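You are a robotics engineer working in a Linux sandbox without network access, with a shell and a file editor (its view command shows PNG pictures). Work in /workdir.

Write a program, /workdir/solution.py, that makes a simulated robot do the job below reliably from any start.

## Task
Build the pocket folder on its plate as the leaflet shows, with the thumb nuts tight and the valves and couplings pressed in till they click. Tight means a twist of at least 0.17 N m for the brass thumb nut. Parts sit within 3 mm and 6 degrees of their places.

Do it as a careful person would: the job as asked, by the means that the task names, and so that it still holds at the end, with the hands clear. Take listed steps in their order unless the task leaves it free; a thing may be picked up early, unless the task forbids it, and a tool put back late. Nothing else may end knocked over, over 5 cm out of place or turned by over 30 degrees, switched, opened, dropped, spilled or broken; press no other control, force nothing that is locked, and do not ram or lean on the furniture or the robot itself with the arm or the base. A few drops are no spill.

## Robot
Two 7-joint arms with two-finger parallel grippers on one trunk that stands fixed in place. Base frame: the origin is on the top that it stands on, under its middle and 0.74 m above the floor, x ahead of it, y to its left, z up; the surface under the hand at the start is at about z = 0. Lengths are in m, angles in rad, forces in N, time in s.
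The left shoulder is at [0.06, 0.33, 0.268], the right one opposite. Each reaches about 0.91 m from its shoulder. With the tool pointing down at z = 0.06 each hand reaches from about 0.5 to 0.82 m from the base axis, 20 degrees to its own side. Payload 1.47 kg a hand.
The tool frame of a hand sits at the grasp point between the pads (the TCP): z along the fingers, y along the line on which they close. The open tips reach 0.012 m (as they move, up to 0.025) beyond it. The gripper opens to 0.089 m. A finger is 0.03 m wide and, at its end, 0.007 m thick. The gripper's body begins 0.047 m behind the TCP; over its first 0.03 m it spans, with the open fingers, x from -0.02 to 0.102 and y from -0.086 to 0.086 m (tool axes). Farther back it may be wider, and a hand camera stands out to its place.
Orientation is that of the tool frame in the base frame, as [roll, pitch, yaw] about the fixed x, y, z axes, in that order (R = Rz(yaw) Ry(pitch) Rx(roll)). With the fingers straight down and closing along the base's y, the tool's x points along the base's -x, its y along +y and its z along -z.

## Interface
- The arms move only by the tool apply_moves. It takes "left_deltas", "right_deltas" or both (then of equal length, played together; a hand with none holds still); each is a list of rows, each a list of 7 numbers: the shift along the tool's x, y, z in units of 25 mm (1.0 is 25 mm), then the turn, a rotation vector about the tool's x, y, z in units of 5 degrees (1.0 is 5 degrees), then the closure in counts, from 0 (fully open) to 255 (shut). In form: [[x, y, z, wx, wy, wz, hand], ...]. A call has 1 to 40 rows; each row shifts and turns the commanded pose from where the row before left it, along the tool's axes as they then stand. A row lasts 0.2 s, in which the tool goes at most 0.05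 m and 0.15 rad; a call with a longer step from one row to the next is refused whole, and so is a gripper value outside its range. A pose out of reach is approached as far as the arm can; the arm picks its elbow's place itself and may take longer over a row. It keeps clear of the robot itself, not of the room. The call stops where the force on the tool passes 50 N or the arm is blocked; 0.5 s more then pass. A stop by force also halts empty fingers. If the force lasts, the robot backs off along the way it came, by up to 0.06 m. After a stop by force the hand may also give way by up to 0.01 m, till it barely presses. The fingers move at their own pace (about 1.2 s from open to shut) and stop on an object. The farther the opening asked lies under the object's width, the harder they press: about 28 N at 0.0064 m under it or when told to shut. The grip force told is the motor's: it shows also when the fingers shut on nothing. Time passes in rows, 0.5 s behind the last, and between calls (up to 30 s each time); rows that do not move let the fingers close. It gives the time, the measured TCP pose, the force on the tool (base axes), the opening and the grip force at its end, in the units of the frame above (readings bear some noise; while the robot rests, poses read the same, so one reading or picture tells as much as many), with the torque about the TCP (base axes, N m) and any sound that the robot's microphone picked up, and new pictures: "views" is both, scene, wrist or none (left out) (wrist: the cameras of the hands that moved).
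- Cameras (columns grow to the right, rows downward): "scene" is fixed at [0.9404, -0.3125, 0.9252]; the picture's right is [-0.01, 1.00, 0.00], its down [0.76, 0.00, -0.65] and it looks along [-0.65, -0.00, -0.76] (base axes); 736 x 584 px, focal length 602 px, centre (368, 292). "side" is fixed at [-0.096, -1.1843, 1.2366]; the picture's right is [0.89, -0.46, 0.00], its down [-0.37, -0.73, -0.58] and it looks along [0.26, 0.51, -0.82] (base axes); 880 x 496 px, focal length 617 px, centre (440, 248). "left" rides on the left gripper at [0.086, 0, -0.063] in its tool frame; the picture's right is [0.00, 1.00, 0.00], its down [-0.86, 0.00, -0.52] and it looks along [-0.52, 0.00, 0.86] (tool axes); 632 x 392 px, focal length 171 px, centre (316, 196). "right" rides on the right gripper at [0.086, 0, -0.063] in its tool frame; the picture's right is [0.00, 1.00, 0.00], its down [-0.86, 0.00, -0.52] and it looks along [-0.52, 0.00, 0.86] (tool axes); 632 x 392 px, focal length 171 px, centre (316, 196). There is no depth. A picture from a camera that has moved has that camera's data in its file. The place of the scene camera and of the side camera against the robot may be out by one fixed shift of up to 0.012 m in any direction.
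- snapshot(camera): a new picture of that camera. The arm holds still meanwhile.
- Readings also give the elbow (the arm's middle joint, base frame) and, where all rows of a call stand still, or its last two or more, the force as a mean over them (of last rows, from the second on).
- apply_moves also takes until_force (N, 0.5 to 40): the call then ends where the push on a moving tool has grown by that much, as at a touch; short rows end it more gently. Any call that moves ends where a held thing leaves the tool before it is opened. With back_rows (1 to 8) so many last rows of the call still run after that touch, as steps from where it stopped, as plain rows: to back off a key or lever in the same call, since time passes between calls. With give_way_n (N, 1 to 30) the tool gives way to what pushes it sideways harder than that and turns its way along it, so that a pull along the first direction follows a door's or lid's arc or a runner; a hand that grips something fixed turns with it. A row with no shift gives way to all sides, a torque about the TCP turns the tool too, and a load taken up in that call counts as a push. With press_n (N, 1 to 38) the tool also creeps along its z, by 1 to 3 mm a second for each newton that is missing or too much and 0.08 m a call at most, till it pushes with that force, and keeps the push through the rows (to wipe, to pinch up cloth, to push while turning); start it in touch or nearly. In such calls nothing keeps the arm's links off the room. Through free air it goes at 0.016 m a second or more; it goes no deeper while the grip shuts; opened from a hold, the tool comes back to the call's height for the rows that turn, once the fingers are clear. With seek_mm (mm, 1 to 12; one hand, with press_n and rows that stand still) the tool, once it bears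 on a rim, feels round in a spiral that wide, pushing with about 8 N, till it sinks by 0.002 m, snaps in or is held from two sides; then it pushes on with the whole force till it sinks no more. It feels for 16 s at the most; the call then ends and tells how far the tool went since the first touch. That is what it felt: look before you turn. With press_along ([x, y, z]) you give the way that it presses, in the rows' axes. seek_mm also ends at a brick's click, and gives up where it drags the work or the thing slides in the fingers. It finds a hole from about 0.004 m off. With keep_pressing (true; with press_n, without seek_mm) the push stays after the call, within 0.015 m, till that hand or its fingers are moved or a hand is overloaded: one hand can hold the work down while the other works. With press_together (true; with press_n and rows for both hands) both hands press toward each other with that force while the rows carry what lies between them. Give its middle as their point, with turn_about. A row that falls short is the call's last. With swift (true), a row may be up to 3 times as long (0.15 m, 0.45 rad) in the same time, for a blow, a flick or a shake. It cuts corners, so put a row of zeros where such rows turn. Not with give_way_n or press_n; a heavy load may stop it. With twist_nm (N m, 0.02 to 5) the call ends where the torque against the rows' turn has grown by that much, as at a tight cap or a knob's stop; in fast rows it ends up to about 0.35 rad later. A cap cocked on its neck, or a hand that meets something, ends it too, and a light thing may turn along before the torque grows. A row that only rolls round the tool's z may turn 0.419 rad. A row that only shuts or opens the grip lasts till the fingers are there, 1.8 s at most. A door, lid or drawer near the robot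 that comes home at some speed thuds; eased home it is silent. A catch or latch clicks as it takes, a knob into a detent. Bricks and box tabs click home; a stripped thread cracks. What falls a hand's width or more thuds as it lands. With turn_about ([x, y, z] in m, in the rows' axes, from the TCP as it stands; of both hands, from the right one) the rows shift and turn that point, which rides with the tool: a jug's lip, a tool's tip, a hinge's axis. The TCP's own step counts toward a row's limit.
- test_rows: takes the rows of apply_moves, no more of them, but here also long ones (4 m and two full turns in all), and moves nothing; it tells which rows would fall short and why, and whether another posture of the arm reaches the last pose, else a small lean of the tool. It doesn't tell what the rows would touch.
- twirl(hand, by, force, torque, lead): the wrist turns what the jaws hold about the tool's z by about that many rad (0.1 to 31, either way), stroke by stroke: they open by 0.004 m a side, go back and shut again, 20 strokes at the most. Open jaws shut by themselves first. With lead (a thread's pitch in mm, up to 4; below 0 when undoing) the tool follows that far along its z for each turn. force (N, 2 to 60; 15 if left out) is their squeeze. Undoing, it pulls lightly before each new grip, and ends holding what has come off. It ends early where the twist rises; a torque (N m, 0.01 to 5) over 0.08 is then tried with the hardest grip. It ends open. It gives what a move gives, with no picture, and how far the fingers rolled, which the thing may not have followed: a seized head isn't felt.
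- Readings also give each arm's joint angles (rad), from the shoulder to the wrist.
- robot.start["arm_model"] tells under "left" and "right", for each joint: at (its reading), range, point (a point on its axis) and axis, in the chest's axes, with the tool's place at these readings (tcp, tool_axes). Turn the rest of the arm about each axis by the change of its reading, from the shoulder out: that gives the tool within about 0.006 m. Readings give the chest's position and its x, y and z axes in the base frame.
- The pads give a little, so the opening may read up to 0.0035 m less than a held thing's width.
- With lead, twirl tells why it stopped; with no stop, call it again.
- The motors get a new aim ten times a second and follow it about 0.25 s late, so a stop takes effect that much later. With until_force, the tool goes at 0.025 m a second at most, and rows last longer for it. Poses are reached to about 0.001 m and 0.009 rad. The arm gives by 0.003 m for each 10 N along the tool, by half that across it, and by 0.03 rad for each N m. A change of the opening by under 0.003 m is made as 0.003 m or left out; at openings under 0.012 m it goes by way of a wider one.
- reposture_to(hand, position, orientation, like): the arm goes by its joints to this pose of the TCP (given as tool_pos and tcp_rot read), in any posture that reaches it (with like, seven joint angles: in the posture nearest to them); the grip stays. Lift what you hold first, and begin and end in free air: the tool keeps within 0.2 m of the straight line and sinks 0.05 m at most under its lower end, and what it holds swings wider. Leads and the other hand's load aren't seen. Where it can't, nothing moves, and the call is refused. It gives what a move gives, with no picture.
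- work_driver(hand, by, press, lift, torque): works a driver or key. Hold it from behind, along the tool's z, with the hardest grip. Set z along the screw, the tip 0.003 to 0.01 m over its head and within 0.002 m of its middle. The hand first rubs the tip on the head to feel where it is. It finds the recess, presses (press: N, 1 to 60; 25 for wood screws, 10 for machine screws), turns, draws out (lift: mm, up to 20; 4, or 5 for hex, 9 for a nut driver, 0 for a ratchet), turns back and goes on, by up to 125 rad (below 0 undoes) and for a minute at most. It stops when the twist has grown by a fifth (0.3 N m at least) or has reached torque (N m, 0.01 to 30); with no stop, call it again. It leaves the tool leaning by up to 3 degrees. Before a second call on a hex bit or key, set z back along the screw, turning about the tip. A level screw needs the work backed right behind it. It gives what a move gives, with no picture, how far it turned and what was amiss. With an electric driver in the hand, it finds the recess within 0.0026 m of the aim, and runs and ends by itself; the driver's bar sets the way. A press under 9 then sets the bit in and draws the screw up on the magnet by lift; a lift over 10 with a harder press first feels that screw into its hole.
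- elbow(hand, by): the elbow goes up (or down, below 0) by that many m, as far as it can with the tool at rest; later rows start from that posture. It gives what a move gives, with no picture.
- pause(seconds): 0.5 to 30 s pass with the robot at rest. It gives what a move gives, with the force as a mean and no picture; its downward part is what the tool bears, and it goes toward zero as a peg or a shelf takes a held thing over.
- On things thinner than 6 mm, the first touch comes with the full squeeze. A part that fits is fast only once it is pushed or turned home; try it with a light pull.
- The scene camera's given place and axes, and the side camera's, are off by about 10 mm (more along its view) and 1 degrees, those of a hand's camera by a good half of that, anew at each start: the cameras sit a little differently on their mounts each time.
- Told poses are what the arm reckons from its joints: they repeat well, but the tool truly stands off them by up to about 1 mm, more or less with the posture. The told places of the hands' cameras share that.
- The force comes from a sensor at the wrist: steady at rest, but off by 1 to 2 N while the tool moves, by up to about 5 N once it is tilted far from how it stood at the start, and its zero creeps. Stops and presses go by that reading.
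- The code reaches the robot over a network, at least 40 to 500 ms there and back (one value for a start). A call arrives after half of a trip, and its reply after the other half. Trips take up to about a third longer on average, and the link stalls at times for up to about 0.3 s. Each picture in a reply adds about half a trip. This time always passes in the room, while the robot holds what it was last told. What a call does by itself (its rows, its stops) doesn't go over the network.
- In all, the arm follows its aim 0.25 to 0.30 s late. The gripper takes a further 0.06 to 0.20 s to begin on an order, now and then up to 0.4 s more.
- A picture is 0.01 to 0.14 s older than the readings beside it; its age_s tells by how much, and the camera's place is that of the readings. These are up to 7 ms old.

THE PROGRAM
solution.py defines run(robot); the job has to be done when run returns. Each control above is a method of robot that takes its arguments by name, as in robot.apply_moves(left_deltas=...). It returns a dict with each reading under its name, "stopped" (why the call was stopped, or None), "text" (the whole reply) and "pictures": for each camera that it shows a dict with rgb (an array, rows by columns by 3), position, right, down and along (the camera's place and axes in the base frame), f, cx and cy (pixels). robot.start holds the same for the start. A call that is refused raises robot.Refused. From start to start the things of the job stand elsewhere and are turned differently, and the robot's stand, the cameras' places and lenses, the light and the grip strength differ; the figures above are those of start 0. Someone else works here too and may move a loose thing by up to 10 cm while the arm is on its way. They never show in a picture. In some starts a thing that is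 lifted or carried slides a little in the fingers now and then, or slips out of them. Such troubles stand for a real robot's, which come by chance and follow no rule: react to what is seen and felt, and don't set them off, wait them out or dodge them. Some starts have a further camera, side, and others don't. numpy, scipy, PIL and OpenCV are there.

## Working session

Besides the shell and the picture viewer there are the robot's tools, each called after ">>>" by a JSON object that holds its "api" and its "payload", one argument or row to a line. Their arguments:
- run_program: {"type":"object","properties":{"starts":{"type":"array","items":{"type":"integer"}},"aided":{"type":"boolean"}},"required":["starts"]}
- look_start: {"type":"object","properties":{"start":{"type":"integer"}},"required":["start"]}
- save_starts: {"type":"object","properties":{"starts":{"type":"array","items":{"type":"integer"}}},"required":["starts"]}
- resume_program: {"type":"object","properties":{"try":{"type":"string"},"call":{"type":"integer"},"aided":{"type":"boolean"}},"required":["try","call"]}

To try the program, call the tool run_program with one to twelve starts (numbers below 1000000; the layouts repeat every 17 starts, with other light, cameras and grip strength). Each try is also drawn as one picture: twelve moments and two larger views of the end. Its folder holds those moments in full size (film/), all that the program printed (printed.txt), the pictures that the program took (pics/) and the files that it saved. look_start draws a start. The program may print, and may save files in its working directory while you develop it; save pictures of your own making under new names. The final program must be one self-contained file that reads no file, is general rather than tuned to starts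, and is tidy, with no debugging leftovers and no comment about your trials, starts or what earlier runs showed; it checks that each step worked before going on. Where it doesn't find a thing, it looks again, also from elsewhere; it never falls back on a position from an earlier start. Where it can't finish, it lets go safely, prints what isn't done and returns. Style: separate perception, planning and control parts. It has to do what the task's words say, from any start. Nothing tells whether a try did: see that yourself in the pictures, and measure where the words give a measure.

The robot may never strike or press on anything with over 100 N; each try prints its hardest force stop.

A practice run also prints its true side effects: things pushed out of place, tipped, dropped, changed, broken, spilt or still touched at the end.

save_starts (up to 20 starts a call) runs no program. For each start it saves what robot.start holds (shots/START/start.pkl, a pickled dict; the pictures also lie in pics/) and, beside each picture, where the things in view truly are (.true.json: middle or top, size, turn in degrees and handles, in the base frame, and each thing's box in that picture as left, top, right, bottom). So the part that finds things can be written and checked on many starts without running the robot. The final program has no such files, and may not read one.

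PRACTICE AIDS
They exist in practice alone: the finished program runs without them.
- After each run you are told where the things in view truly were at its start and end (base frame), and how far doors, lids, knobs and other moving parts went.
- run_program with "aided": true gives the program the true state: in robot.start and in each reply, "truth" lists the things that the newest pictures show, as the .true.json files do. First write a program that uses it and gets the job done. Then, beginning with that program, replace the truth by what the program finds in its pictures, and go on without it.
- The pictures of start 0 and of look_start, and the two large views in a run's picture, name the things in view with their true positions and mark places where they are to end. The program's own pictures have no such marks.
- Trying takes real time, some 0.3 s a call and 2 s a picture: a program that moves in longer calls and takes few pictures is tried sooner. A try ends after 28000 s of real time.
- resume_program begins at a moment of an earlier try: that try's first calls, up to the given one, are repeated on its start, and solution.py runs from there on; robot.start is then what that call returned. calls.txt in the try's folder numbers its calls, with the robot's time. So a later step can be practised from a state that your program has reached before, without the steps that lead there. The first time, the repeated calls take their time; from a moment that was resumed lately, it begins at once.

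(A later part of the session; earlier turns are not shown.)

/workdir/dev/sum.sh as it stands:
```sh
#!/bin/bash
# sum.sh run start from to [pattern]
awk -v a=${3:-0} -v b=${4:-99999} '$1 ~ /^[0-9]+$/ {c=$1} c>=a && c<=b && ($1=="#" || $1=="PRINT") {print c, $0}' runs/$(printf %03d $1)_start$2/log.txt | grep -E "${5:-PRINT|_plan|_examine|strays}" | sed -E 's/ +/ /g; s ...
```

>>> {"api": "run_program", "payload": {
  "starts": [141,149,150,151,152,153,154,155,156,157,158,159]
}}

```text
start 141: the program ran to its end; ended at 2512 s after 1304 calls; force stops 0; side effects: none; picture: runs/046_start141/film.png
truly, at the start (base frame, m): pocket template middle [0.439, 0.035, 0.013], turned 27.0 degrees; long folding bar middle [0.091, -0.041, 0.014], turned 102.0 degrees; air cylinder middle [0.133, -0.67, 0.015], turned 22.0 degrees; short folding bar middle [0.264, 0.02, 0.014], turned 105.0 degrees; air cylinder middle [0.322, -0.57, 0.015], turned -120.0 degrees; short folding bar middle [0.103, 0.078, 0.014], turned -23.0 degrees; air cylinder middle [0.323, -0.716, 0.015], turned 162.0 degrees; long folding bar middle [0.267, 0.095, 0.014], turned 172.0 degrees; air cylinder middle [0.228, -0.85, 0.015], turned 92.0 degrees; air manifold middle [0.376, 0.204, 0.011], turned -178.0 degrees; brass thumb nut middle [0.086, -0.418, 0.007], turned -32.0 degrees; throttle valve middle [0.526, -0.586, 0.007], turned 172.0 degrees; brass thumb nut middle [0.119, -0.54, 0.007], turned -118.0 degrees; throttle valve middle [0.246, -0.781, 0.007], turned 165.0 degrees; brass thumb nut middle [0.149, -0.468, 0.007], turned -161.0 degrees; throttle valve middle [0.41, -0.505, 0.007], turned -117.0 degrees
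truly, at the end (base frame, m): pocket template middle [0.345, -0.3, 0.027], turned -90.0 degrees; long folding bar middle [0.358, -0.381, 0.028], turned 177.0 degrees; air cylinder middle [0.356, -0.42, 0.029], turned 177.0 degrees; short folding bar middle [0.274, -0.263, 0.028], turned 63.0 degrees; air cylinder middle [0.238, -0.245, 0.029], turned 63.0 degrees; short folding bar middle [0.274, -0.338, 0.028], turned 117.0 degrees; air cylinder middle [0.356, -0.18, 0.029], turned 3.0 degrees; long folding bar middle [0.358, -0.219, 0.028], turned 3.0 degrees; air cylinder middle [0.24, -0.354, 0.029], turned 116.0 degrees; air manifold middle [0.448, -0.299, 0.025], turned -90.0 degrees; brass thumb nut middle [0.354, -0.45, 0.051], turned -75.0 degrees; throttle valve middle [0.242, -0.354, 0.051], turned 53.0 degrees; brass thumb nut middle [0.212, -0.369, 0.051], turned 78.0 degrees; throttle valve middle [0.355, -0.183, 0.052], turned -22.0 degrees; brass thumb nut middle [0.212, -0.231, 0.051], turned 53.0 degrees; throttle valve middle [0.356, -0.418, 0.051], turned -143.0 degrees
[1227] green coupling: it has slid too far in the fingers
[1289] The folder is built.
[1289] fitted 20, clock 2512 cpu 152 real 2545 views 123

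start 149: the program ran to its end; ended at 2207 s after 1126 calls; force stops 0; side effects: none; picture: runs/046_start149/film.png
truly, at the start (base frame, m): pocket template middle [0.444, 0.46, 0.013], turned -86.0 degrees; long folding bar middle [0.031, 0.156, 0.014], turned 75.0 degrees; air cylinder middle [0.284, -0.212, 0.015], turned -16.0 degrees; short folding bar middle [0.283, 0.392, 0.014], turned 54.0 degrees; air cylinder middle [0.504, -0.413, 0.015], turned 111.0 degrees; short folding bar middle [0.266, 0.494, 0.014], turned -119.0 degrees; air cylinder middle [0.575, -0.248, 0.015], turned -114.0 degrees; long folding bar middle [0.464, 0.342, 0.014], turned -162.0 degrees; air cylinder middle [0.334, -0.321, 0.015], turned -87.0 degrees; air manifold middle [0.298, 0.628, 0.011], turned 170.0 degrees; brass thumb nut middle [0.125, 0.213, 0.007], turned -132.0 degrees; throttle valve middle [0.116, -0.22, 0.007], turned -119.0 degrees; brass thumb nut middle [0.301, -0.473, 0.007], turned -10.0 degrees; brass thumb nut middle [0.221, -0.275, 0.007], turned -75.0 degrees; throttle valve middle [0.185, -0.426, 0.007], turned -102.0 degrees; brass thumb nut middle [0.008, -0.154, 0.007], turned -77.0 degrees
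truly, at the end (base frame, m): pocket template middle [0.344, 0.1, 0.027], turned -90.0 degrees; long folding bar middle [0.358, 0.019, 0.028], turned 177.0 degrees; air cylinder middle [0.357, -0.02, 0.029], turned 177.0 degrees; short folding bar middle [0.274, 0.062, 0.028], turned 116.0 degrees; air cylinder middle [0.356, 0.22, 0.029], turned 3.0 degrees; short folding bar middle [0.274, 0.138, 0.028], turned 63.0 degrees; air cylinder middle [0.24, 0.156, 0.029], turned 63.0 degrees; long folding bar middle [0.358, 0.18, 0.028], turned 3.0 degrees; air cylinder middle [0.24, 0.045, 0.029], turned 117.0 degrees; air manifold middle [0.45, 0.101, 0.025], turned -90.0 degrees; brass thumb nut middle [0.354, -0.05, 0.051], turned -133.0 degrees; throttle valve middle [0.242, 0.046, 0.051], turned 50.0 degrees; brass thumb nut middle [0.212, 0.031, 0.051], turned 164.0 degrees; throttle valve middle [0.356, -0.017, 0.051], turned 50.0 degrees; brass thumb nut middle [0.354, 0.25, 0.051], turned 135.0 degrees; throttle valve middle [0.357, 0.217, 0.051], turned -78.0 degrees
[233] cylinder: it doesn't lie where it was seen
[795] valve: it has been laid down and must be looked at anew
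[965] red coupling: the right hand met something on its way
[1119] The folder is built.
[1119] fitted 20, clock 2206 cpu 123 real 2207 views 100

start 150: the program ran to its end; ended at 2150 s after 1134 calls; force stops 1, the hardest at 50 N; side effects: none; picture: runs/046_start150/film.png
truly, at the start (base frame, m): pocket template middle [0.369, 0.479, 0.013], turned -4.0 degrees; long folding bar middle [0.261, 0.725, 0.014], turned -14.0 degrees; air cylinder middle [0.035, -0.142, 0.015], turned -31.0 degrees; short folding bar middle [0.377, 0.622, 0.014], turned -177.0 degrees; air cylinder middle [0.321, -0.119, 0.015], turned -170.0 degrees; short folding bar middle [0.231, 0.575, 0.014], turned -32.0 degrees; air cylinder middle [0.229, -0.117, 0.015], turned -140.0 degrees; long folding bar middle [0.089, 0.53, 0.014], turned -157.0 degrees; air cylinder middle [0.609, -0.071, 0.015], turned -159.0 degrees; air manifold middle [0.489, 0.608, 0.011], turned 8.0 degrees; brass thumb nut middle [0.133, 0.251, 0.007], turned -101.0 degrees; throttle valve middle [0.137, -0.082, 0.007], turned 127.0 degrees; brass thumb nut middle [0.124, -0.229, 0.007], turned 9.0 degrees; throttle valve middle [0.349, -0.23, 0.007], turned -141.0 degrees; brass thumb nut middle [0.295, -0.293, 0.007], turned 143.0 degrees; throttle valve middle [0.28, -0.044, 0.007], turned -68.0 degrees
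truly, at the end (base frame, m): pocket template middle [0.344, 0.199, 0.027], turned -90.0 degrees; long folding bar middle [0.358, 0.281, 0.028], turned 3.0 degrees; air cylinder middle [0.356, 0.08, 0.029], turned 177.0 degrees; short folding bar middle [0.274, 0.238, 0.028], turned 63.0 degrees; air cylinder middle [0.239, 0.256, 0.029], turned 64.0 degrees; short folding bar middle [0.274, 0.162, 0.028], turned 117.0 degrees; air cylinder middle [0.356, 0.32, 0.029], turned 3.0 degrees; long folding bar middle [0.358, 0.119, 0.028], turned 177.0 degrees; air cylinder middle [0.239, 0.145, 0.029], turned 117.0 degrees; air manifold middle [0.449, 0.201, 0.025], turned -90.0 degrees; brass thumb nut middle [0.354, 0.05, 0.051], turned 11.0 degrees; throttle valve middle [0.241, 0.255, 0.051], turned 2.0 degrees; brass thumb nut middle [0.212, 0.131, 0.051], turned -91.0 degrees; throttle valve middle [0.356, 0.083, 0.051], turned 15.0 degrees; brass thumb nut middle [0.354, 0.35, 0.051], turned -131.0 degrees; throttle valve middle [0.356, 0.317, 0.051], turned -18.0 degrees
[908] valve: it has been laid down and must be looked at anew
[1063] green coupling: it has been laid down and must be looked at anew
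[1132] The folder is built.
[1132] fitted 20, clock 2150 cpu 152 real 2172 views 112

start 151: the program ran to its end; ended at 1879 s after 1044 calls; force stops 0; side effects: none; picture: runs/046_start151/film.png
truly, at the start (base frame, m): pocket template middle [0.411, 0.444, 0.013], turned 31.0 degrees; long folding bar middle [0.238, 0.421, 0.014], turned -168.0 degrees; air cylinder middle [0.08, 0.089, 0.015], turned 140.0 degrees; short folding bar middle [0.151, 0.529, 0.014], turned 82.0 degrees; air cylinder middle [0.104, -0.057, 0.015], turned -82.0 degrees; short folding bar middle [0.419, 0.624, 0.014], turned 180.0 degrees; air cylinder middle [0.289, -0.209, 0.015], turned -9.0 degrees; long folding bar middle [0.237, 0.654, 0.014], turned -110.0 degrees; air cylinder middle [0.46, -0.295, 0.015], turned 42.0 degrees; air manifold middle [0.422, 0.571, 0.011], turned 3.0 degrees; brass thumb nut middle [0.207, -0.068, 0.007], turned -136.0 degrees; throttle valve middle [0.326, -0.094, 0.007], turned 113.0 degrees; brass thumb nut middle [0.376, -0.094, 0.007], turned -22.0 degrees; throttle valve middle [0.531, -0.157, 0.007], turned -54.0 degrees; brass thumb nut middle [0.257, -0.295, 0.007], turned 98.0 degrees; throttle valve middle [0.352, -0.159, 0.007], turned 88.0 degrees
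truly, at the end (base frame, m): pocket template middle [0.343, 0.15, 0.027], turned -90.0 degrees; long folding bar middle [0.358, 0.07, 0.028], turned 177.0 degrees; air cylinder middle [0.355, 0.031, 0.029], turned 177.0 degrees; short folding bar middle [0.274, 0.112, 0.028], turned 117.0 degrees; air cylinder middle [0.24, 0.095, 0.029], turned 116.0 degrees; short folding bar middle [0.274, 0.188, 0.028], turned 63.0 degrees; air cylinder middle [0.356, 0.269, 0.029], turned 3.0 degrees; long folding bar middle [0.358, 0.231, 0.028], turned 3.0 degrees; air cylinder middle [0.239, 0.205, 0.029], turned 63.0 degrees; air manifold middle [0.449, 0.15, 0.025], turned -90.0 degrees; brass thumb nut middle [0.354, 0.3, 0.051], turned -97.0 degrees; throttle valve middle [0.357, 0.267, 0.052], turned -60.0 degrees; brass thumb nut middle [0.354, 0.0, 0.051], turned -4.0 degrees; throttle valve middle [0.242, 0.096, 0.052], turned 36.0 degrees; brass thumb nut middle [0.212, 0.081, 0.051], turned 31.0 degrees; throttle valve middle [0.242, 0.204, 0.051], turned 25.0 degrees
[679] valve: it has been laid down and must be looked at anew
[1036] The folder is built.
[1036] fitted 20, clock 1879 cpu 122 real 1967 views 94

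start 152: the program ran to its end; ended at 2444 s after 1147 calls; force stops 0; side effects: none; picture: runs/046_start152/film.png
truly, at the start (base frame, m): pocket template middle [0.445, 0.446, 0.013], turned 93.0 degrees; long folding bar middle [0.173, 0.436, 0.014], turned 17.0 degrees; air cylinder middle [0.02, -0.115, 0.015], turned -90.0 degrees; short folding bar middle [0.262, 0.664, 0.014], turned -18.0 degrees; air cylinder middle [0.245, -0.156, 0.015], turned 94.0 degrees; short folding bar middle [0.091, 0.153, 0.014], turned 162.0 degrees; air cylinder middle [0.097, 0.054, 0.015], turned -147.0 degrees; long folding bar middle [0.293, 0.439, 0.014], turned -18.0 degrees; air cylinder middle [0.255, -0.335, 0.015], turned -51.0 degrees; air manifold middle [0.419, 0.624, 0.011], turned -59.0 degrees; brass thumb nut middle [0.152, -0.127, 0.007], turned 22.0 degrees; throttle valve middle [0.401, -0.302, 0.007], turned 162.0 degrees; brass thumb nut middle [0.375, -0.155, 0.007], turned 7.0 degrees; throttle valve middle [0.363, -0.235, 0.007], turned 154.0 degrees; brass thumb nut middle [0.29, -0.098, 0.007], turned -38.0 degrees; throttle valve middle [0.22, -0.244, 0.007], turned -166.0 degrees
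truly, at the end (base frame, m): pocket template middle [0.344, 0.15, 0.027], turned -90.0 degrees; long folding bar middle [0.358, 0.069, 0.028], turned 177.0 degrees; air cylinder middle [0.239, 0.095, 0.029], turned 117.0 degrees; short folding bar middle [0.274, 0.112, 0.028], turned 117.0 degrees; air cylinder middle [0.356, 0.269, 0.029], turned 3.0 degrees; short folding bar middle [0.274, 0.189, 0.028], turned 63.0 degrees; air cylinder middle [0.356, 0.031, 0.029], turned 177.0 degrees; long folding bar middle [0.358, 0.231, 0.028], turned 3.0 degrees; air cylinder middle [0.239, 0.206, 0.029], turned 63.0 degrees; air manifold middle [0.449, 0.149, 0.025], turned -90.0 degrees; brass thumb nut middle [0.212, 0.219, 0.051], turned 138.0 degrees; throttle valve middle [0.241, 0.096, 0.051], turned 27.0 degrees; brass thumb nut middle [0.212, 0.081, 0.051], turned 24.0 degrees; throttle valve middle [0.242, 0.204, 0.052], turned -27.0 degrees; brass thumb nut middle [0.354, 0.3, 0.051], turned -72.0 degrees; throttle valve middle [0.356, 0.266, 0.051], turned -100.0 degrees
[538] thumb nut: it doesn't lie where it was seen
[1137] The folder is built.
[1137] fitted 20, clock 2444 cpu 174 real 2365 views 119

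start 153: the program ran to its end; ended at 1843 s after 981 calls; force stops 0; side effects: none; picture: runs/046_start153/film.png
truly, at the start (base frame, m): pocket template middle [0.391, 0.017, 0.013], turned 21.0 degrees; long folding bar middle [0.064, -0.148, 0.014], turned -103.0 degrees; air cylinder middle [0.233, -0.559, 0.015], turned -174.0 degrees; short folding bar middle [0.255, 0.103, 0.014], turned -95.0 degrees; air cylinder middle [0.117, -0.537, 0.015], turned -94.0 degrees; short folding bar middle [0.119, 0.012, 0.014], turned 76.0 degrees; air cylinder middle [0.337, -0.756, 0.015], turned -90.0 degrees; long folding bar middle [0.225, -0.017, 0.014], turned 122.0 degrees; air cylinder middle [0.123, -0.838, 0.015], turned 15.0 degrees; air manifold middle [0.428, 0.191, 0.011], turned 0.0 degrees; brass thumb nut middle [0.113, -0.406, 0.007], turned 101.0 degrees; throttle valve middle [0.524, -0.49, 0.007], turned 128.0 degrees; brass thumb nut middle [0.418, -0.721, 0.007], turned 70.0 degrees; throttle valve middle [0.132, -0.627, 0.007], turned -134.0 degrees; brass thumb nut middle [0.31, -0.632, 0.007], turned 118.0 degrees; throttle valve middle [0.152, -0.763, 0.007], turned -122.0 degrees
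truly, at the end (base frame, m): pocket template middle [0.345, -0.299, 0.027], turned -90.0 degrees; long folding bar middle [0.357, -0.381, 0.028], turned 177.0 degrees; air cylinder middle [0.239, -0.356, 0.029], turned 117.0 degrees; short folding bar middle [0.274, -0.262, 0.028], turned 64.0 degrees; air cylinder middle [0.355, -0.42, 0.029], turned 177.0 degrees; short folding bar middle [0.274, -0.338, 0.028], turned 116.0 degrees; air cylinder middle [0.356, -0.181, 0.029], turned 3.0 degrees; long folding bar middle [0.358, -0.22, 0.028], turned 3.0 degrees; air cylinder middle [0.239, -0.245, 0.029], turned 63.0 degrees; air manifold middle [0.449, -0.301, 0.025], turned -90.0 degrees; brass thumb nut middle [0.354, -0.45, 0.051], turned 179.0 degrees; throttle valve middle [0.355, -0.417, 0.051], turned -17.0 degrees; brass thumb nut middle [0.212, -0.231, 0.051], turned 7.0 degrees; throttle valve middle [0.356, -0.183, 0.051], turned -41.0 degrees; brass thumb nut middle [0.354, -0.15, 0.051], turned -100.0 degrees; throttle valve middle [0.241, -0.246, 0.051], turned -36.0 degrees
[968] The folder is built.
[968] fitted 20, clock 1842 cpu 109 real 1875 views 90

start 154: the program ran to its end; ended at 2166 s after 1068 calls; force stops 0; side effects: none; picture: runs/046_start154/film.png
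truly, at the start (base frame, m): pocket template middle [0.371, -0.019, 0.013], turned 40.0 degrees; long folding bar middle [0.197, -0.022, 0.014], turned 137.0 degrees; air cylinder middle [0.183, -0.839, 0.015], turned 16.0 degrees; short folding bar middle [0.165, 0.079, 0.014], turned -20.0 degrees; air cylinder middle [0.353, -0.802, 0.015], turned 101.0 degrees; short folding bar middle [0.108, -0.221, 0.014], turned -40.0 degrees; air cylinder middle [0.143, -0.464, 0.015], turned 81.0 degrees; long folding bar middle [0.441, 0.239, 0.014], turned -95.0 degrees; air cylinder middle [0.539, -0.723, 0.015], turned 77.0 degrees; air manifold middle [0.319, 0.148, 0.011], turned 39.0 degrees; brass thumb nut middle [0.518, -0.478, 0.007], turned 23.0 degrees; throttle valve middle [0.145, -0.616, 0.007], turned -56.0 degrees; brass thumb nut middle [0.233, -0.53, 0.007], turned -47.0 degrees; throttle valve middle [0.328, -0.588, 0.007], turned 69.0 degrees; brass thumb nut middle [0.215, -0.638, 0.007], turned 49.0 degrees; throttle valve middle [0.548, -0.609, 0.007], turned -46.0 degrees
truly, at the end (base frame, m): pocket template middle [0.344, -0.301, 0.027], turned -90.0 degrees; long folding bar middle [0.358, -0.219, 0.028], turned 3.0 degrees; air cylinder middle [0.24, -0.355, 0.029], turned 117.0 degrees; short folding bar middle [0.274, -0.262, 0.028], turned 63.0 degrees; air cylinder middle [0.357, -0.181, 0.029], turned 3.0 degrees; short folding bar middle [0.274, -0.338, 0.028], turned 116.0 degrees; air cylinder middle [0.355, -0.42, 0.029], turned 177.0 degrees; long folding bar middle [0.358, -0.381, 0.028], turned 177.0 degrees; air cylinder middle [0.24, -0.245, 0.029], turned 63.0 degrees; air manifold middle [0.449, -0.299, 0.025],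 turned -90.0 degrees; brass thumb nut middle [0.212, -0.369, 0.051], turned 136.0 degrees; throttle valve middle [0.357, -0.183, 0.051], turned -28.0 degrees; brass thumb nut middle [0.354, -0.15, 0.051], turned 63.0 degrees; throttle valve middle [0.242, -0.354, 0.051], turned 36.0 degrees; brass thumb nut middle [0.212, -0.231, 0.051], turned 17.0 degrees; throttle valve middle [0.355, -0.418, 0.052], turned 14.0 degrees
[1057] The folder is built.
[1057] fitted 20, clock 2166 cpu 117 real 2142 views 94

start 155: the program ran to its end; ended at 2221 s after 1210 calls; force stops 0; side effects: none; picture: runs/046_start155/film.png
truly, at the start (base frame, m): pocket template middle [0.642, 0.349, 0.013], turned -8.0 degrees; long folding bar middle [0.487, 0.434, 0.014], turned -86.0 degrees; air cylinder middle [0.179, 0.319, 0.015], turned 140.0 degrees; short folding bar middle [0.585, 0.479, 0.014], turned -152.0 degrees; air cylinder middle [0.154, 0.078, 0.015], turned 43.0 degrees; short folding bar middle [0.239, 0.469, 0.014], turned 40.0 degrees; air cylinder middle [-0.169, 0.029, 0.015], turned -132.0 degrees; long folding bar middle [0.316, 0.587, 0.014], turned -119.0 degrees; air cylinder middle [0.002, 0.167, 0.015], turned -125.0 degrees; air manifold middle [0.524, 0.614, 0.011], turned -38.0 degrees; brass thumb nut middle [0.051, -0.067, 0.007], turned -167.0 degrees; throttle valve middle [0.147, -0.002, 0.007], turned -68.0 degrees; brass thumb nut middle [0.117, -0.034, 0.007], turned -145.0 degrees; throttle valve middle [-0.037, -0.105, 0.007], turned -128.0 degrees; brass thumb nut middle [0.098, 0.251, 0.007], turned -43.0 degrees; throttle valve middle [0.207, 0.006, 0.007], turned -25.0 degrees
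truly, at the end (base frame, m): pocket template middle [0.385, 0.181, 0.027], turned -135.0 degrees; long folding bar middle [0.452, 0.228, 0.028], turned -42.0 degrees; air cylinder middle [0.31, 0.088, 0.029], turned 132.0 degrees; short folding bar middle [0.362, 0.257, 0.028], turned 18.0 degrees; air cylinder middle [0.479, 0.257, 0.029], turned -41.0 degrees; short folding bar middle [0.309, 0.204, 0.028], turned 72.0 degrees; air cylinder middle [0.272, 0.216, 0.029], turned 73.0 degrees; long folding bar middle [0.338, 0.114, 0.028], turned 132.0 degrees; air cylinder middle [0.35, 0.295, 0.029], turned 18.0 degrees; air manifold middle [0.459, 0.107, 0.025], turned -135.0 degrees; brass thumb nut middle [0.243, 0.225, 0.051], turned -162.0 degrees; throttle valve middle [0.351, 0.293, 0.051], turned -44.0 degrees; brass thumb nut middle [0.34, 0.323, 0.051], turned -101.0 degrees; throttle valve middle [0.311, 0.09, 0.051], turned 117.0 degrees; brass thumb nut middle [0.286, 0.068, 0.051], turned -125.0 degrees; throttle valve middle [0.274, 0.215, 0.051], turned -25.0 degrees
[621] thumb nut: the left hand fell short of its goal
[635] thumb nut: the left hand fell short of its goal
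[648] thumb nut: the left hand fell short of its goal
[662] thumb nut: the left hand fell short of its goal
[951] valve: the valve slipped out of the fingers
[1203] The folder is built.
[1203] fitted 20, clock 2221 cpu 224 real 2282 views 111

start 156: the program ran to its end; ended at 2246 s after 1193 calls; force stops 0; side effects: none; picture: runs/046_start156/film.png
truly, at the start (base frame, m): pocket template middle [0.564, 0.542, 0.013], turned 70.0 degrees; long folding bar middle [0.029, 0.591, 0.014], turned -89.0 degrees; air cylinder middle [0.206, -0.118, 0.015], turned -65.0 degrees; short folding bar middle [0.225, 0.596, 0.014], turned -107.0 degrees; air cylinder middle [0.253, -0.289, 0.015], turned -13.0 degrees; short folding bar middle [0.003, 0.432, 0.014], turned -132.0 degrees; air cylinder middle [0.403, -0.308, 0.015], turned 141.0 degrees; long folding bar middle [0.384, 0.512, 0.014], turned -20.0 degrees; air cylinder middle [0.568, -0.088, 0.015], turned 95.0 degrees; air manifold middle [0.328, 0.692, 0.011], turned -161.0 degrees; brass thumb nut middle [0.196, -0.236, 0.007], turned 167.0 degrees; throttle valve middle [0.354, -0.213, 0.007], turned -57.0 degrees; brass thumb nut middle [0.183, -0.041, 0.007], turned -113.0 degrees; throttle valve middle [0.439, -0.015, 0.007], turned -6.0 degrees; brass thumb nut middle [0.086, 0.028, 0.007], turned 16.0 degrees; throttle valve middle [0.296, -0.204, 0.007], turned 145.0 degrees
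truly, at the end (base frame, m): pocket template middle [0.345, 0.2, 0.027], turned -90.0 degrees; long folding bar middle [0.358, 0.119, 0.028], turned 177.0 degrees; air cylinder middle [0.356, 0.319, 0.029], turned 3.0 degrees; short folding bar middle [0.273, 0.238, 0.028], turned 63.0 degrees; air cylinder middle [0.356, 0.08, 0.029], turned 177.0 degrees; short folding bar middle [0.274, 0.162, 0.028], turned 116.0 degrees; air cylinder middle [0.24, 0.255, 0.029], turned 63.0 degrees; long folding bar middle [0.358, 0.281, 0.028], turned 3.0 degrees; air cylinder middle [0.239, 0.145, 0.029], turned 117.0 degrees; air manifold middle [0.449, 0.199, 0.025], turned -90.0 degrees; brass thumb nut middle [0.212, 0.131, 0.051], turned -44.0 degrees; throttle valve middle [0.357, 0.316, 0.051], turned -87.0 degrees; brass thumb nut middle [0.212, 0.269, 0.051], turned 125.0 degrees; throttle valve middle [0.356, 0.083, 0.051], turned 0.0 degrees; brass thumb nut middle [0.354, 0.05, 0.051], turned 162.0 degrees; throttle valve middle [0.241, 0.254, 0.051], turned -17.0 degrees
[140] template: the template slipped out of the fingers
[184] long bar: the long bar slipped out of the fingers
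[573] thumb nut: the thumb nut slipped out of the fingers
[1051] green coupling: the green coupling slipped out of the fingers
[1188] The folder is built.
[1188] fitted 20, clock 2246 cpu 193 real 2227 views 141

start 157: the program ran to its end; ended at 2500 s after 1205 calls; force stops 0; side effects: none; picture: runs/046_start157/film.png
truly, at the start (base frame, m): pocket template middle [0.447, 0.594, 0.013], turned -159.0 degrees; long folding bar middle [0.094, 0.476, 0.014], turned -98.0 degrees; air cylinder middle [0.215, -0.061, 0.015], turned 91.0 degrees; short folding bar middle [0.099, 0.652, 0.014], turned -27.0 degrees; air cylinder middle [0.501, 0.212, 0.015], turned -94.0 degrees; short folding bar middle [0.311, 0.802, 0.014], turned -173.0 degrees; air cylinder middle [0.278, 0.089, 0.015], turned 120.0 degrees; long folding bar middle [0.213, 0.71, 0.014], turned -95.0 degrees; air cylinder middle [0.474, -0.178, 0.015], turned -170.0 degrees; air manifold middle [0.472, 0.791, 0.011], turned -99.0 degrees; brass thumb nut middle [0.088, -0.115, 0.007], turned 16.0 degrees; throttle valve middle [0.609, 0.031, 0.007], turned -74.0 degrees; brass thumb nut middle [0.131, 0.166, 0.007], turned -114.0 degrees; throttle valve middle [0.518, 0.159, 0.007], turned -167.0 degrees; brass thumb nut middle [0.176, -0.229, 0.007], turned 152.0 degrees; throttle valve middle [0.155, 0.024, 0.007], turned -110.0 degrees
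truly, at the end (base frame, m): pocket template middle [0.344, 0.3, 0.027], turned -90.0 degrees; long folding bar middle [0.358, 0.219, 0.028], turned 176.0 degrees; air cylinder middle [0.356, 0.419, 0.029], turned 3.0 degrees; short folding bar middle [0.274, 0.262, 0.028], turned 116.0 degrees; air cylinder middle [0.24, 0.245, 0.029], turned 117.0 degrees; short folding bar middle [0.274, 0.337, 0.028], turned 63.0 degrees; air cylinder middle [0.355, 0.181, 0.029], turned 177.0 degrees; long folding bar middle [0.358, 0.381, 0.028], turned 3.0 degrees; air cylinder middle [0.24, 0.354, 0.029], turned 63.0 degrees; air manifold middle [0.448, 0.3, 0.025], turned -90.0 degrees; brass thumb nut middle [0.212, 0.231, 0.051], turned 118.0 degrees; throttle valve middle [0.355, 0.184, 0.051], turned -109.0 degrees; brass thumb nut middle [0.354, 0.45, 0.051], turned -173.0 degrees; throttle valve middle [0.242, 0.353, 0.051], turned -160.0 degrees; brass thumb nut middle [0.354, 0.15, 0.051], turned -62.0 degrees; throttle valve middle [0.242, 0.246, 0.051], turned -26.0 degrees
[707] valve: the fingers shut to 7.2 mm, not 14.0 mm
[728] valve: the valve slipped out of the fingers
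[986] red coupling: the red coupling slipped out of the fingers
[1064] green coupling: the green coupling slipped out of the fingers
[1094] green coupling: the green coupling slipped out of the fingers
[1187] The folder is built.
[1187] fitted 20, clock 2500 cpu 133 real 2421 views 113

start 158: the program ran to its end; ended at 2253 s after 1285 calls; force stops 0; side effects: none; picture: runs/046_start158/film.png
truly, at the start (base frame, m): pocket template middle [0.439, 0.036, 0.013], turned 27.0 degrees; long folding bar middle [0.091, -0.041, 0.014], turned 102.0 degrees; air cylinder middle [0.133, -0.67, 0.015], turned 22.0 degrees; short folding bar middle [0.264, 0.02, 0.014], turned 105.0 degrees; air cylinder middle [0.322, -0.57, 0.015], turned -120.0 degrees; short folding bar middle [0.102, 0.078, 0.014], turned -23.0 degrees; air cylinder middle [0.323, -0.716, 0.015], turned 162.0 degrees; long folding bar middle [0.267, 0.095, 0.014], turned 172.0 degrees; air cylinder middle [0.228, -0.85, 0.015], turned 92.0 degrees; air manifold middle [0.376, 0.204, 0.011], turned -178.0 degrees; brass thumb nut middle [0.086, -0.418, 0.007], turned -32.0 degrees; throttle valve middle [0.526, -0.586, 0.007], turned 172.0 degrees; brass thumb nut middle [0.119, -0.54, 0.007], turned -118.0 degrees; throttle valve middle [0.246, -0.781, 0.007], turned 165.0 degrees; brass thumb nut middle [0.15, -0.468, 0.007], turned -161.0 degrees; throttle valve middle [0.411, -0.505, 0.007], turned -117.0 degrees
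truly, at the end (base frame, m): pocket template middle [0.345, -0.301, 0.027], turned -90.0 degrees; long folding bar middle [0.359, -0.38, 0.028], turned 177.0 degrees; air cylinder middle [0.356, -0.419, 0.029], turned 177.0 degrees; short folding bar middle [0.274, -0.262, 0.028], turned 64.0 degrees; air cylinder middle [0.24, -0.356, 0.029], turned 117.0 degrees; short folding bar middle [0.274, -0.338, 0.028], turned 117.0 degrees; air cylinder middle [0.239, -0.245, 0.029], turned 63.0 degrees; long folding bar middle [0.358, -0.219, 0.028], turned 3.0 degrees; air cylinder middle [0.356, -0.18, 0.029], turned 3.0 degrees; air manifold middle [0.448, -0.301, 0.025], turned -90.0 degrees; brass thumb nut middle [0.354, -0.45, 0.051], turned -19.0 degrees; throttle valve middle [0.242, -0.355, 0.052], turned 36.0 degrees; brass thumb nut middle [0.212, -0.369, 0.051], turned -10.0 degrees; throttle valve middle [0.356, -0.182, 0.051], turned -38.0 degrees; brass thumb nut middle [0.212, -0.231, 0.051], turned 50.0 degrees; throttle valve middle [0.356, -0.417, 0.051], turned 144.0 degrees
[209] cylinder: it doesn't lie where it was seen
[1141] red coupling: it has been laid down and must be looked at anew
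[1273] The folder is built.
[1273] fitted 20, clock 2253 cpu 174 real 2319 views 159

start 159: the program ran to its end; ended at 3025 s after 1561 calls; force stops 0; side effects: none; picture: runs/046_start159/film.png
truly, at the start (base frame, m): pocket template middle [0.359, 0.603, 0.013], turned 155.0 degrees; long folding bar middle [0.096, 0.576, 0.014], turned -76.0 degrees; air cylinder middle [0.308, 0.025, 0.015], turned -128.0 degrees; short folding bar middle [0.206, 0.592, 0.014], turned 160.0 degrees; air cylinder middle [0.041, -0.157, 0.015], turned 66.0 degrees; short folding bar middle [0.124, 0.781, 0.014], turned 0.0 degrees; air cylinder middle [0.29, -0.204, 0.015], turned -69.0 degrees; long folding bar middle [0.18, 0.686, 0.014], turned 157.0 degrees; air cylinder middle [0.544, -0.181, 0.015], turned -122.0 degrees; air manifold middle [0.315, 0.819, 0.011], turned -147.0 degrees; brass thumb nut middle [0.24, -0.105, 0.007], turned 140.0 degrees; throttle valve middle [0.52, 0.274, 0.007], turned -171.0 degrees; brass thumb nut middle [0.124, 0.015, 0.007], turned -6.0 degrees; throttle valve middle [0.57, -0.017, 0.007], turned 153.0 degrees; brass thumb nut middle [0.346, -0.083, 0.007], turned -76.0 degrees; throttle valve middle [0.511, 0.035, 0.007], turned -27.0 degrees
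truly, at the end (base frame, m): pocket template middle [0.345, 0.3, 0.027], turned -90.0 degrees; long folding bar middle [0.357, 0.219, 0.028], turned 177.0 degrees; air cylinder middle [0.356, 0.42, 0.029], turned 3.0 degrees; short folding bar middle [0.274, 0.262, 0.028], turned 117.0 degrees; air cylinder middle [0.356, 0.181, 0.029], turned 178.0 degrees; short folding bar middle [0.273, 0.338, 0.028], turned 63.0 degrees; air cylinder middle [0.24, 0.355, 0.029], turned 64.0 degrees; long folding bar middle [0.358, 0.381, 0.028], turned 3.0 degrees; air cylinder middle [0.24, 0.246, 0.029], turned 116.0 degrees; air manifold middle [0.449, 0.3, 0.025], turned -90.0 degrees; brass thumb nut middle [0.212, 0.369, 0.051], turned 110.0 degrees; throttle valve middle [0.241, 0.247, 0.052], turned -10.0 degrees; brass thumb nut middle [0.354, 0.15, 0.051], turned -46.0 degrees; throttle valve middle [0.242, 0.354, 0.051], turned -37.0 degrees; brass thumb nut middle [0.354, 0.45, 0.051], turned 50.0 degrees; throttle valve middle [0.356, 0.418, 0.051], turned -18.0 degrees
[215] cylinder: the cylinder slipped out of the fingers
[920] manifold: the manifold slipped out of the fingers
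[1107] manifold: it doesn't lie where it was seen
[1120] manifold: it doesn't lie where it was seen
[1199] manifold: it doesn't lie where it was seen
[1228] manifold: the left hand met something on its way
[1242] manifold: the left hand met something on its way
[1265] manifold: the left hand met something on its way
[1299] manifold: the left hand met something on its way
[1393] manifold: it has been laid down and must be looked at anew
[1550] The folder is built.
[1550] fitted 20, clock 3025 cpu 564 real 3192 views 242
```

```bash
cd /workdir; diff -rq src bak/src16; for d in runs/046_*; do echo -n "$d snaps $(grep -c 'heard: snap' $d/log.txt) other: $(grep -o 'heard: [a-z]*' $d/log.txt | grep -v snap | sort | uniq -c | tr '\n' ' ') | "; done; echo; ls runs/046_start159 runs/046_start159/film; W=170 dev/sum.sh 46 159 900 1420 "PRINT|_plan|_examine"
```

```text
runs/046_start141 snaps 6 other:  | runs/046_start149 snaps 6 other:  | runs/046_start150 snaps 6 other:  | runs/046_start151 snaps 6 other:  | runs/046_start152 snaps 6 other:  | runs/046_start153 snaps 6 other:  | runs/046_start154 snaps 6 other:  | runs/046_start155 snaps 6 other:  | runs/046_start156 snaps 6 other:       1 heard: thud  | runs/046_start157 snaps 6 other:       2 heard: thud  | runs/046_start158 snaps 6 other:  | runs/046_start159 snaps 6 other:       2 heard: thud  | 
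runs/046_start159:
calls.txt
film
film.png
log.pkl
log.txt
pics
printed.txt
solution.py
src_used

runs/046_start159/film:
00_0s.png
01_52s.png
02_156s.png
03_245s.png
04_475s.png
05_733s.png
06_1004s.png
07_1236s.png
08_1690s.png
09_2097s.png
10_2734s.png
11_3025s.png
910 _plan manifold left c0.6 tilt-0 op12 at [.315 .819 .011]
920 PRINT manifold: the manifold slipped out of the fingers
932 _examine guess [.269 .375 .053] ev .44 -> ev .22 [.265 .369 .029] down [. -1. .] floor 14.0 cpu 5.1
941 _examine guess [.469 .238 .026] ev .36 -> ev .37 [.473 .238 .036] down [-.2 -.96 .2] floor 7.7 cpu 6.5
953 _examine guess [.38 .475 .005] ev .51 -> ev .35 [.406 .49 .025] down [.05 .85 .53] floor 3.1 cpu 4.3
962 _examine guess [.277 .478 .015] ev .48 -> ev .56 [.294 .482 .032] down [.04 .97 .25] floor 12.5 cpu 6.0
965 _examine guess [.62 .108 .016] ev .62 -> None
974 _examine guess [.41 .014 .018] ev .49 -> ev .08 [.399 -.001 .042] down [-.33 .94 .09] floor 7.2 cpu 6.0
987 _examine guess [.316 .479 .014] ev .45 -> ev .35 [.329 .486 .039] down [.42 .83 .37] floor -1.9 cpu 4.5
1008 _examine guess [.128 1.004 .015] ev .54 -> ev .35 [.115 1. .039] down [-.39 -.92 .08] floor 1.4 cpu 4.2
1045 _examine guess [.253 .108 .033] ev .40 -> ev .33 [.272 .109 .032] down [.01 -.98 .22] floor 14.3 cpu 8.1
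1054 _examine guess [.19 .22 .065] ev .37 -> ev .42 [.183 .213 .06] down [.23 .89 .39] floor 28.7 cpu 3.9
1073 _examine guess [.57 .167 .014] ev .56 -> ev .24 [.58 .165 .015] down [-. -1. -.] floor -.0 cpu 4.4
1102 _examine guess [.174 .257 .038] ev .36 -> ev .61 [.181 .255 .076] down [1. . .06] floor 13.5 cpu 6.5
1102 _plan RELAY down [1. -. -.] manifold left c6.6 tilt-15 op12 at [.181 .255 .076] cpu 16.6
1107 PRINT manifold: it doesn't lie where it was seen
1116 _examine guess [.164 .274 .02] ev .35 -> ev .63 [.159 .293 .035] down [. -.99 -.16] floor 18.7 cpu 3.0
1116 _plan RELAY down [1. -. -.] manifold left c8.8 tilt-37 op5 at [.159 .293 .035] cpu 4.4
1120 PRINT manifold: it doesn't lie where it was seen
1133 _examine guess [-.163 .255 .017] ev .52 -> ev .23 [-.171 .241 .058] down [.04 -.75 -.67] floor 37.5 cpu 5.9
1145 _examine guess [.181 .199 .025] ev .45 -> ev .25 [.171 .192 .027] down [-.01 1. .03] floor 10.7 cpu 7.6
1155 _examine guess [.177 .334 .066] ev .41 -> ev .37 [.18 .336 .076] down [1. -. .] floor 14.0 cpu 5.1
1167 _examine guess [.368 .103 .028] ev .48 -> ev .44 [.387 .112 .029] down [-.05 .96 .29] floor 9.0 cpu 6.3
1183 _examine guess [.179 .42 .015] ev .48 -> ev .13 [.178 .428 .027] down [-.04 -.68 .73] floor 6.2 cpu 6.6
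1194 _examine guess [.18 .289 .013] ev .50 -> ev .58 [.184 .303 .029] down [-. 1. .01] floor 13.8 cpu 2.9
1194 _plan SHOVE manifold left c3.3 tilt0 op0 at [.184 .303 .029] cpu 5.4
1199 PRINT manifold: it doesn't lie where it was seen
1224 _examine guess [.536 .433 .011] ev .77 -> ev .64 [.536 .433 .011] down [-. . 1.] floor -.1 cpu 4.8
1224 _plan SHOVE manifold left c1.0 tilt0 op0 at [.536 .433 .011] cpu 8.2
1228 PRINT manifold: the left hand met something on its way
1238 _examine guess [.536 .433 .011] ev .64 -> ev .66 [.538 .433 .011] down [-. -.01 1.] floor -.5 cpu 4.4
1238 _plan SHOVE manifold left c-1.2 tilt0 op0 at [.538 .433 .011] cpu 3.7
1242 PRINT manifold: the left hand met something on its way
1252 _examine guess [.538 .433 .011] ev .66 -> ev .63 [.539 .434 .011] down [. . 1.] floor -.1 cpu 4.7
1261 _examine guess [.539 .434 .011] ev .63 -> ev .65 [.539 .434 .011] down [-. -. 1.] floor .1 cpu 4.7
1261 _plan SHOVE manifold left c-.2 tilt0 op0 at [.539 .434 .011] cpu 42.4
1265 PRINT manifold: the left hand met something on its way
1275 _examine guess [.539 .434 .011] ev .65 -> ev .63 [.54 .434 .011] down [. . 1.] floor -.1 cpu 4.4
1275 _plan SHOVE manifold left c1.7 tilt0 op0 at [.54 .434 .011] cpu 11.2
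1295 _examine guess [.542 .465 .013] ev .64 -> ev .67 [.542 .465 .011] down [-. . 1.] floor -.1 cpu 4.6
1295 _plan SHOVE manifold left c-.8 tilt0 op0 at [.542 .465 .011] cpu 4.6
1299 PRINT manifold: the left hand met something on its way
1310 _examine guess [.542 .465 .011] ev .67 -> ev .62 [.543 .465 .011] down [. -. 1.] floor .1 cpu 4.3
1319 _examine guess [.543 .465 .011] ev .62 -> ev .65 [.543 .465 .011] down [. . 1.] floor -.0 cpu 4.1
1319 _plan SHOVE manifold left c2.0 tilt0 op0 at [.543 .465 .011] cpu 38.2
1340 _examine guess [.36 .478 .026] ev .51 -> ev .16 [.362 .493 .015] down [. 1. -.] floor -.1 cpu 6.2
1349 _examine guess [.314 .478 .028] ev .47 -> ev .34 [.306 .482 .041] down [-. .87 .48] floor 22.5 cpu 6.2
1361 _examine guess [.323 .352 .033] ev .45 -> ev .26 [.344 .366 .033] down [.01 -.98 .22] floor 14.8 cpu 6.1
1376 _examine guess [.547 .508 .01] ev .81 -> ev .65 [.547 .51 .011] down [. . 1.] floor -.1 cpu 4.4
1376 _plan RELAY down [-1. -. -.] manifold left c5.2 tilt30 op12 at [.547 .51 .011] cpu 3.9
1393 PRINT manifold: it has been laid down and must be looked at anew
1402 _examine guess [.229 .68 .062] ev .00 -> ev .71 [.23 .68 .062] down [1. . .] floor -.3 cpu 8.8
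1402 _plan RELAY down [-. -. -1.] manifold left c3.4 tilt60 op12 at [.23 .68 .062]
```

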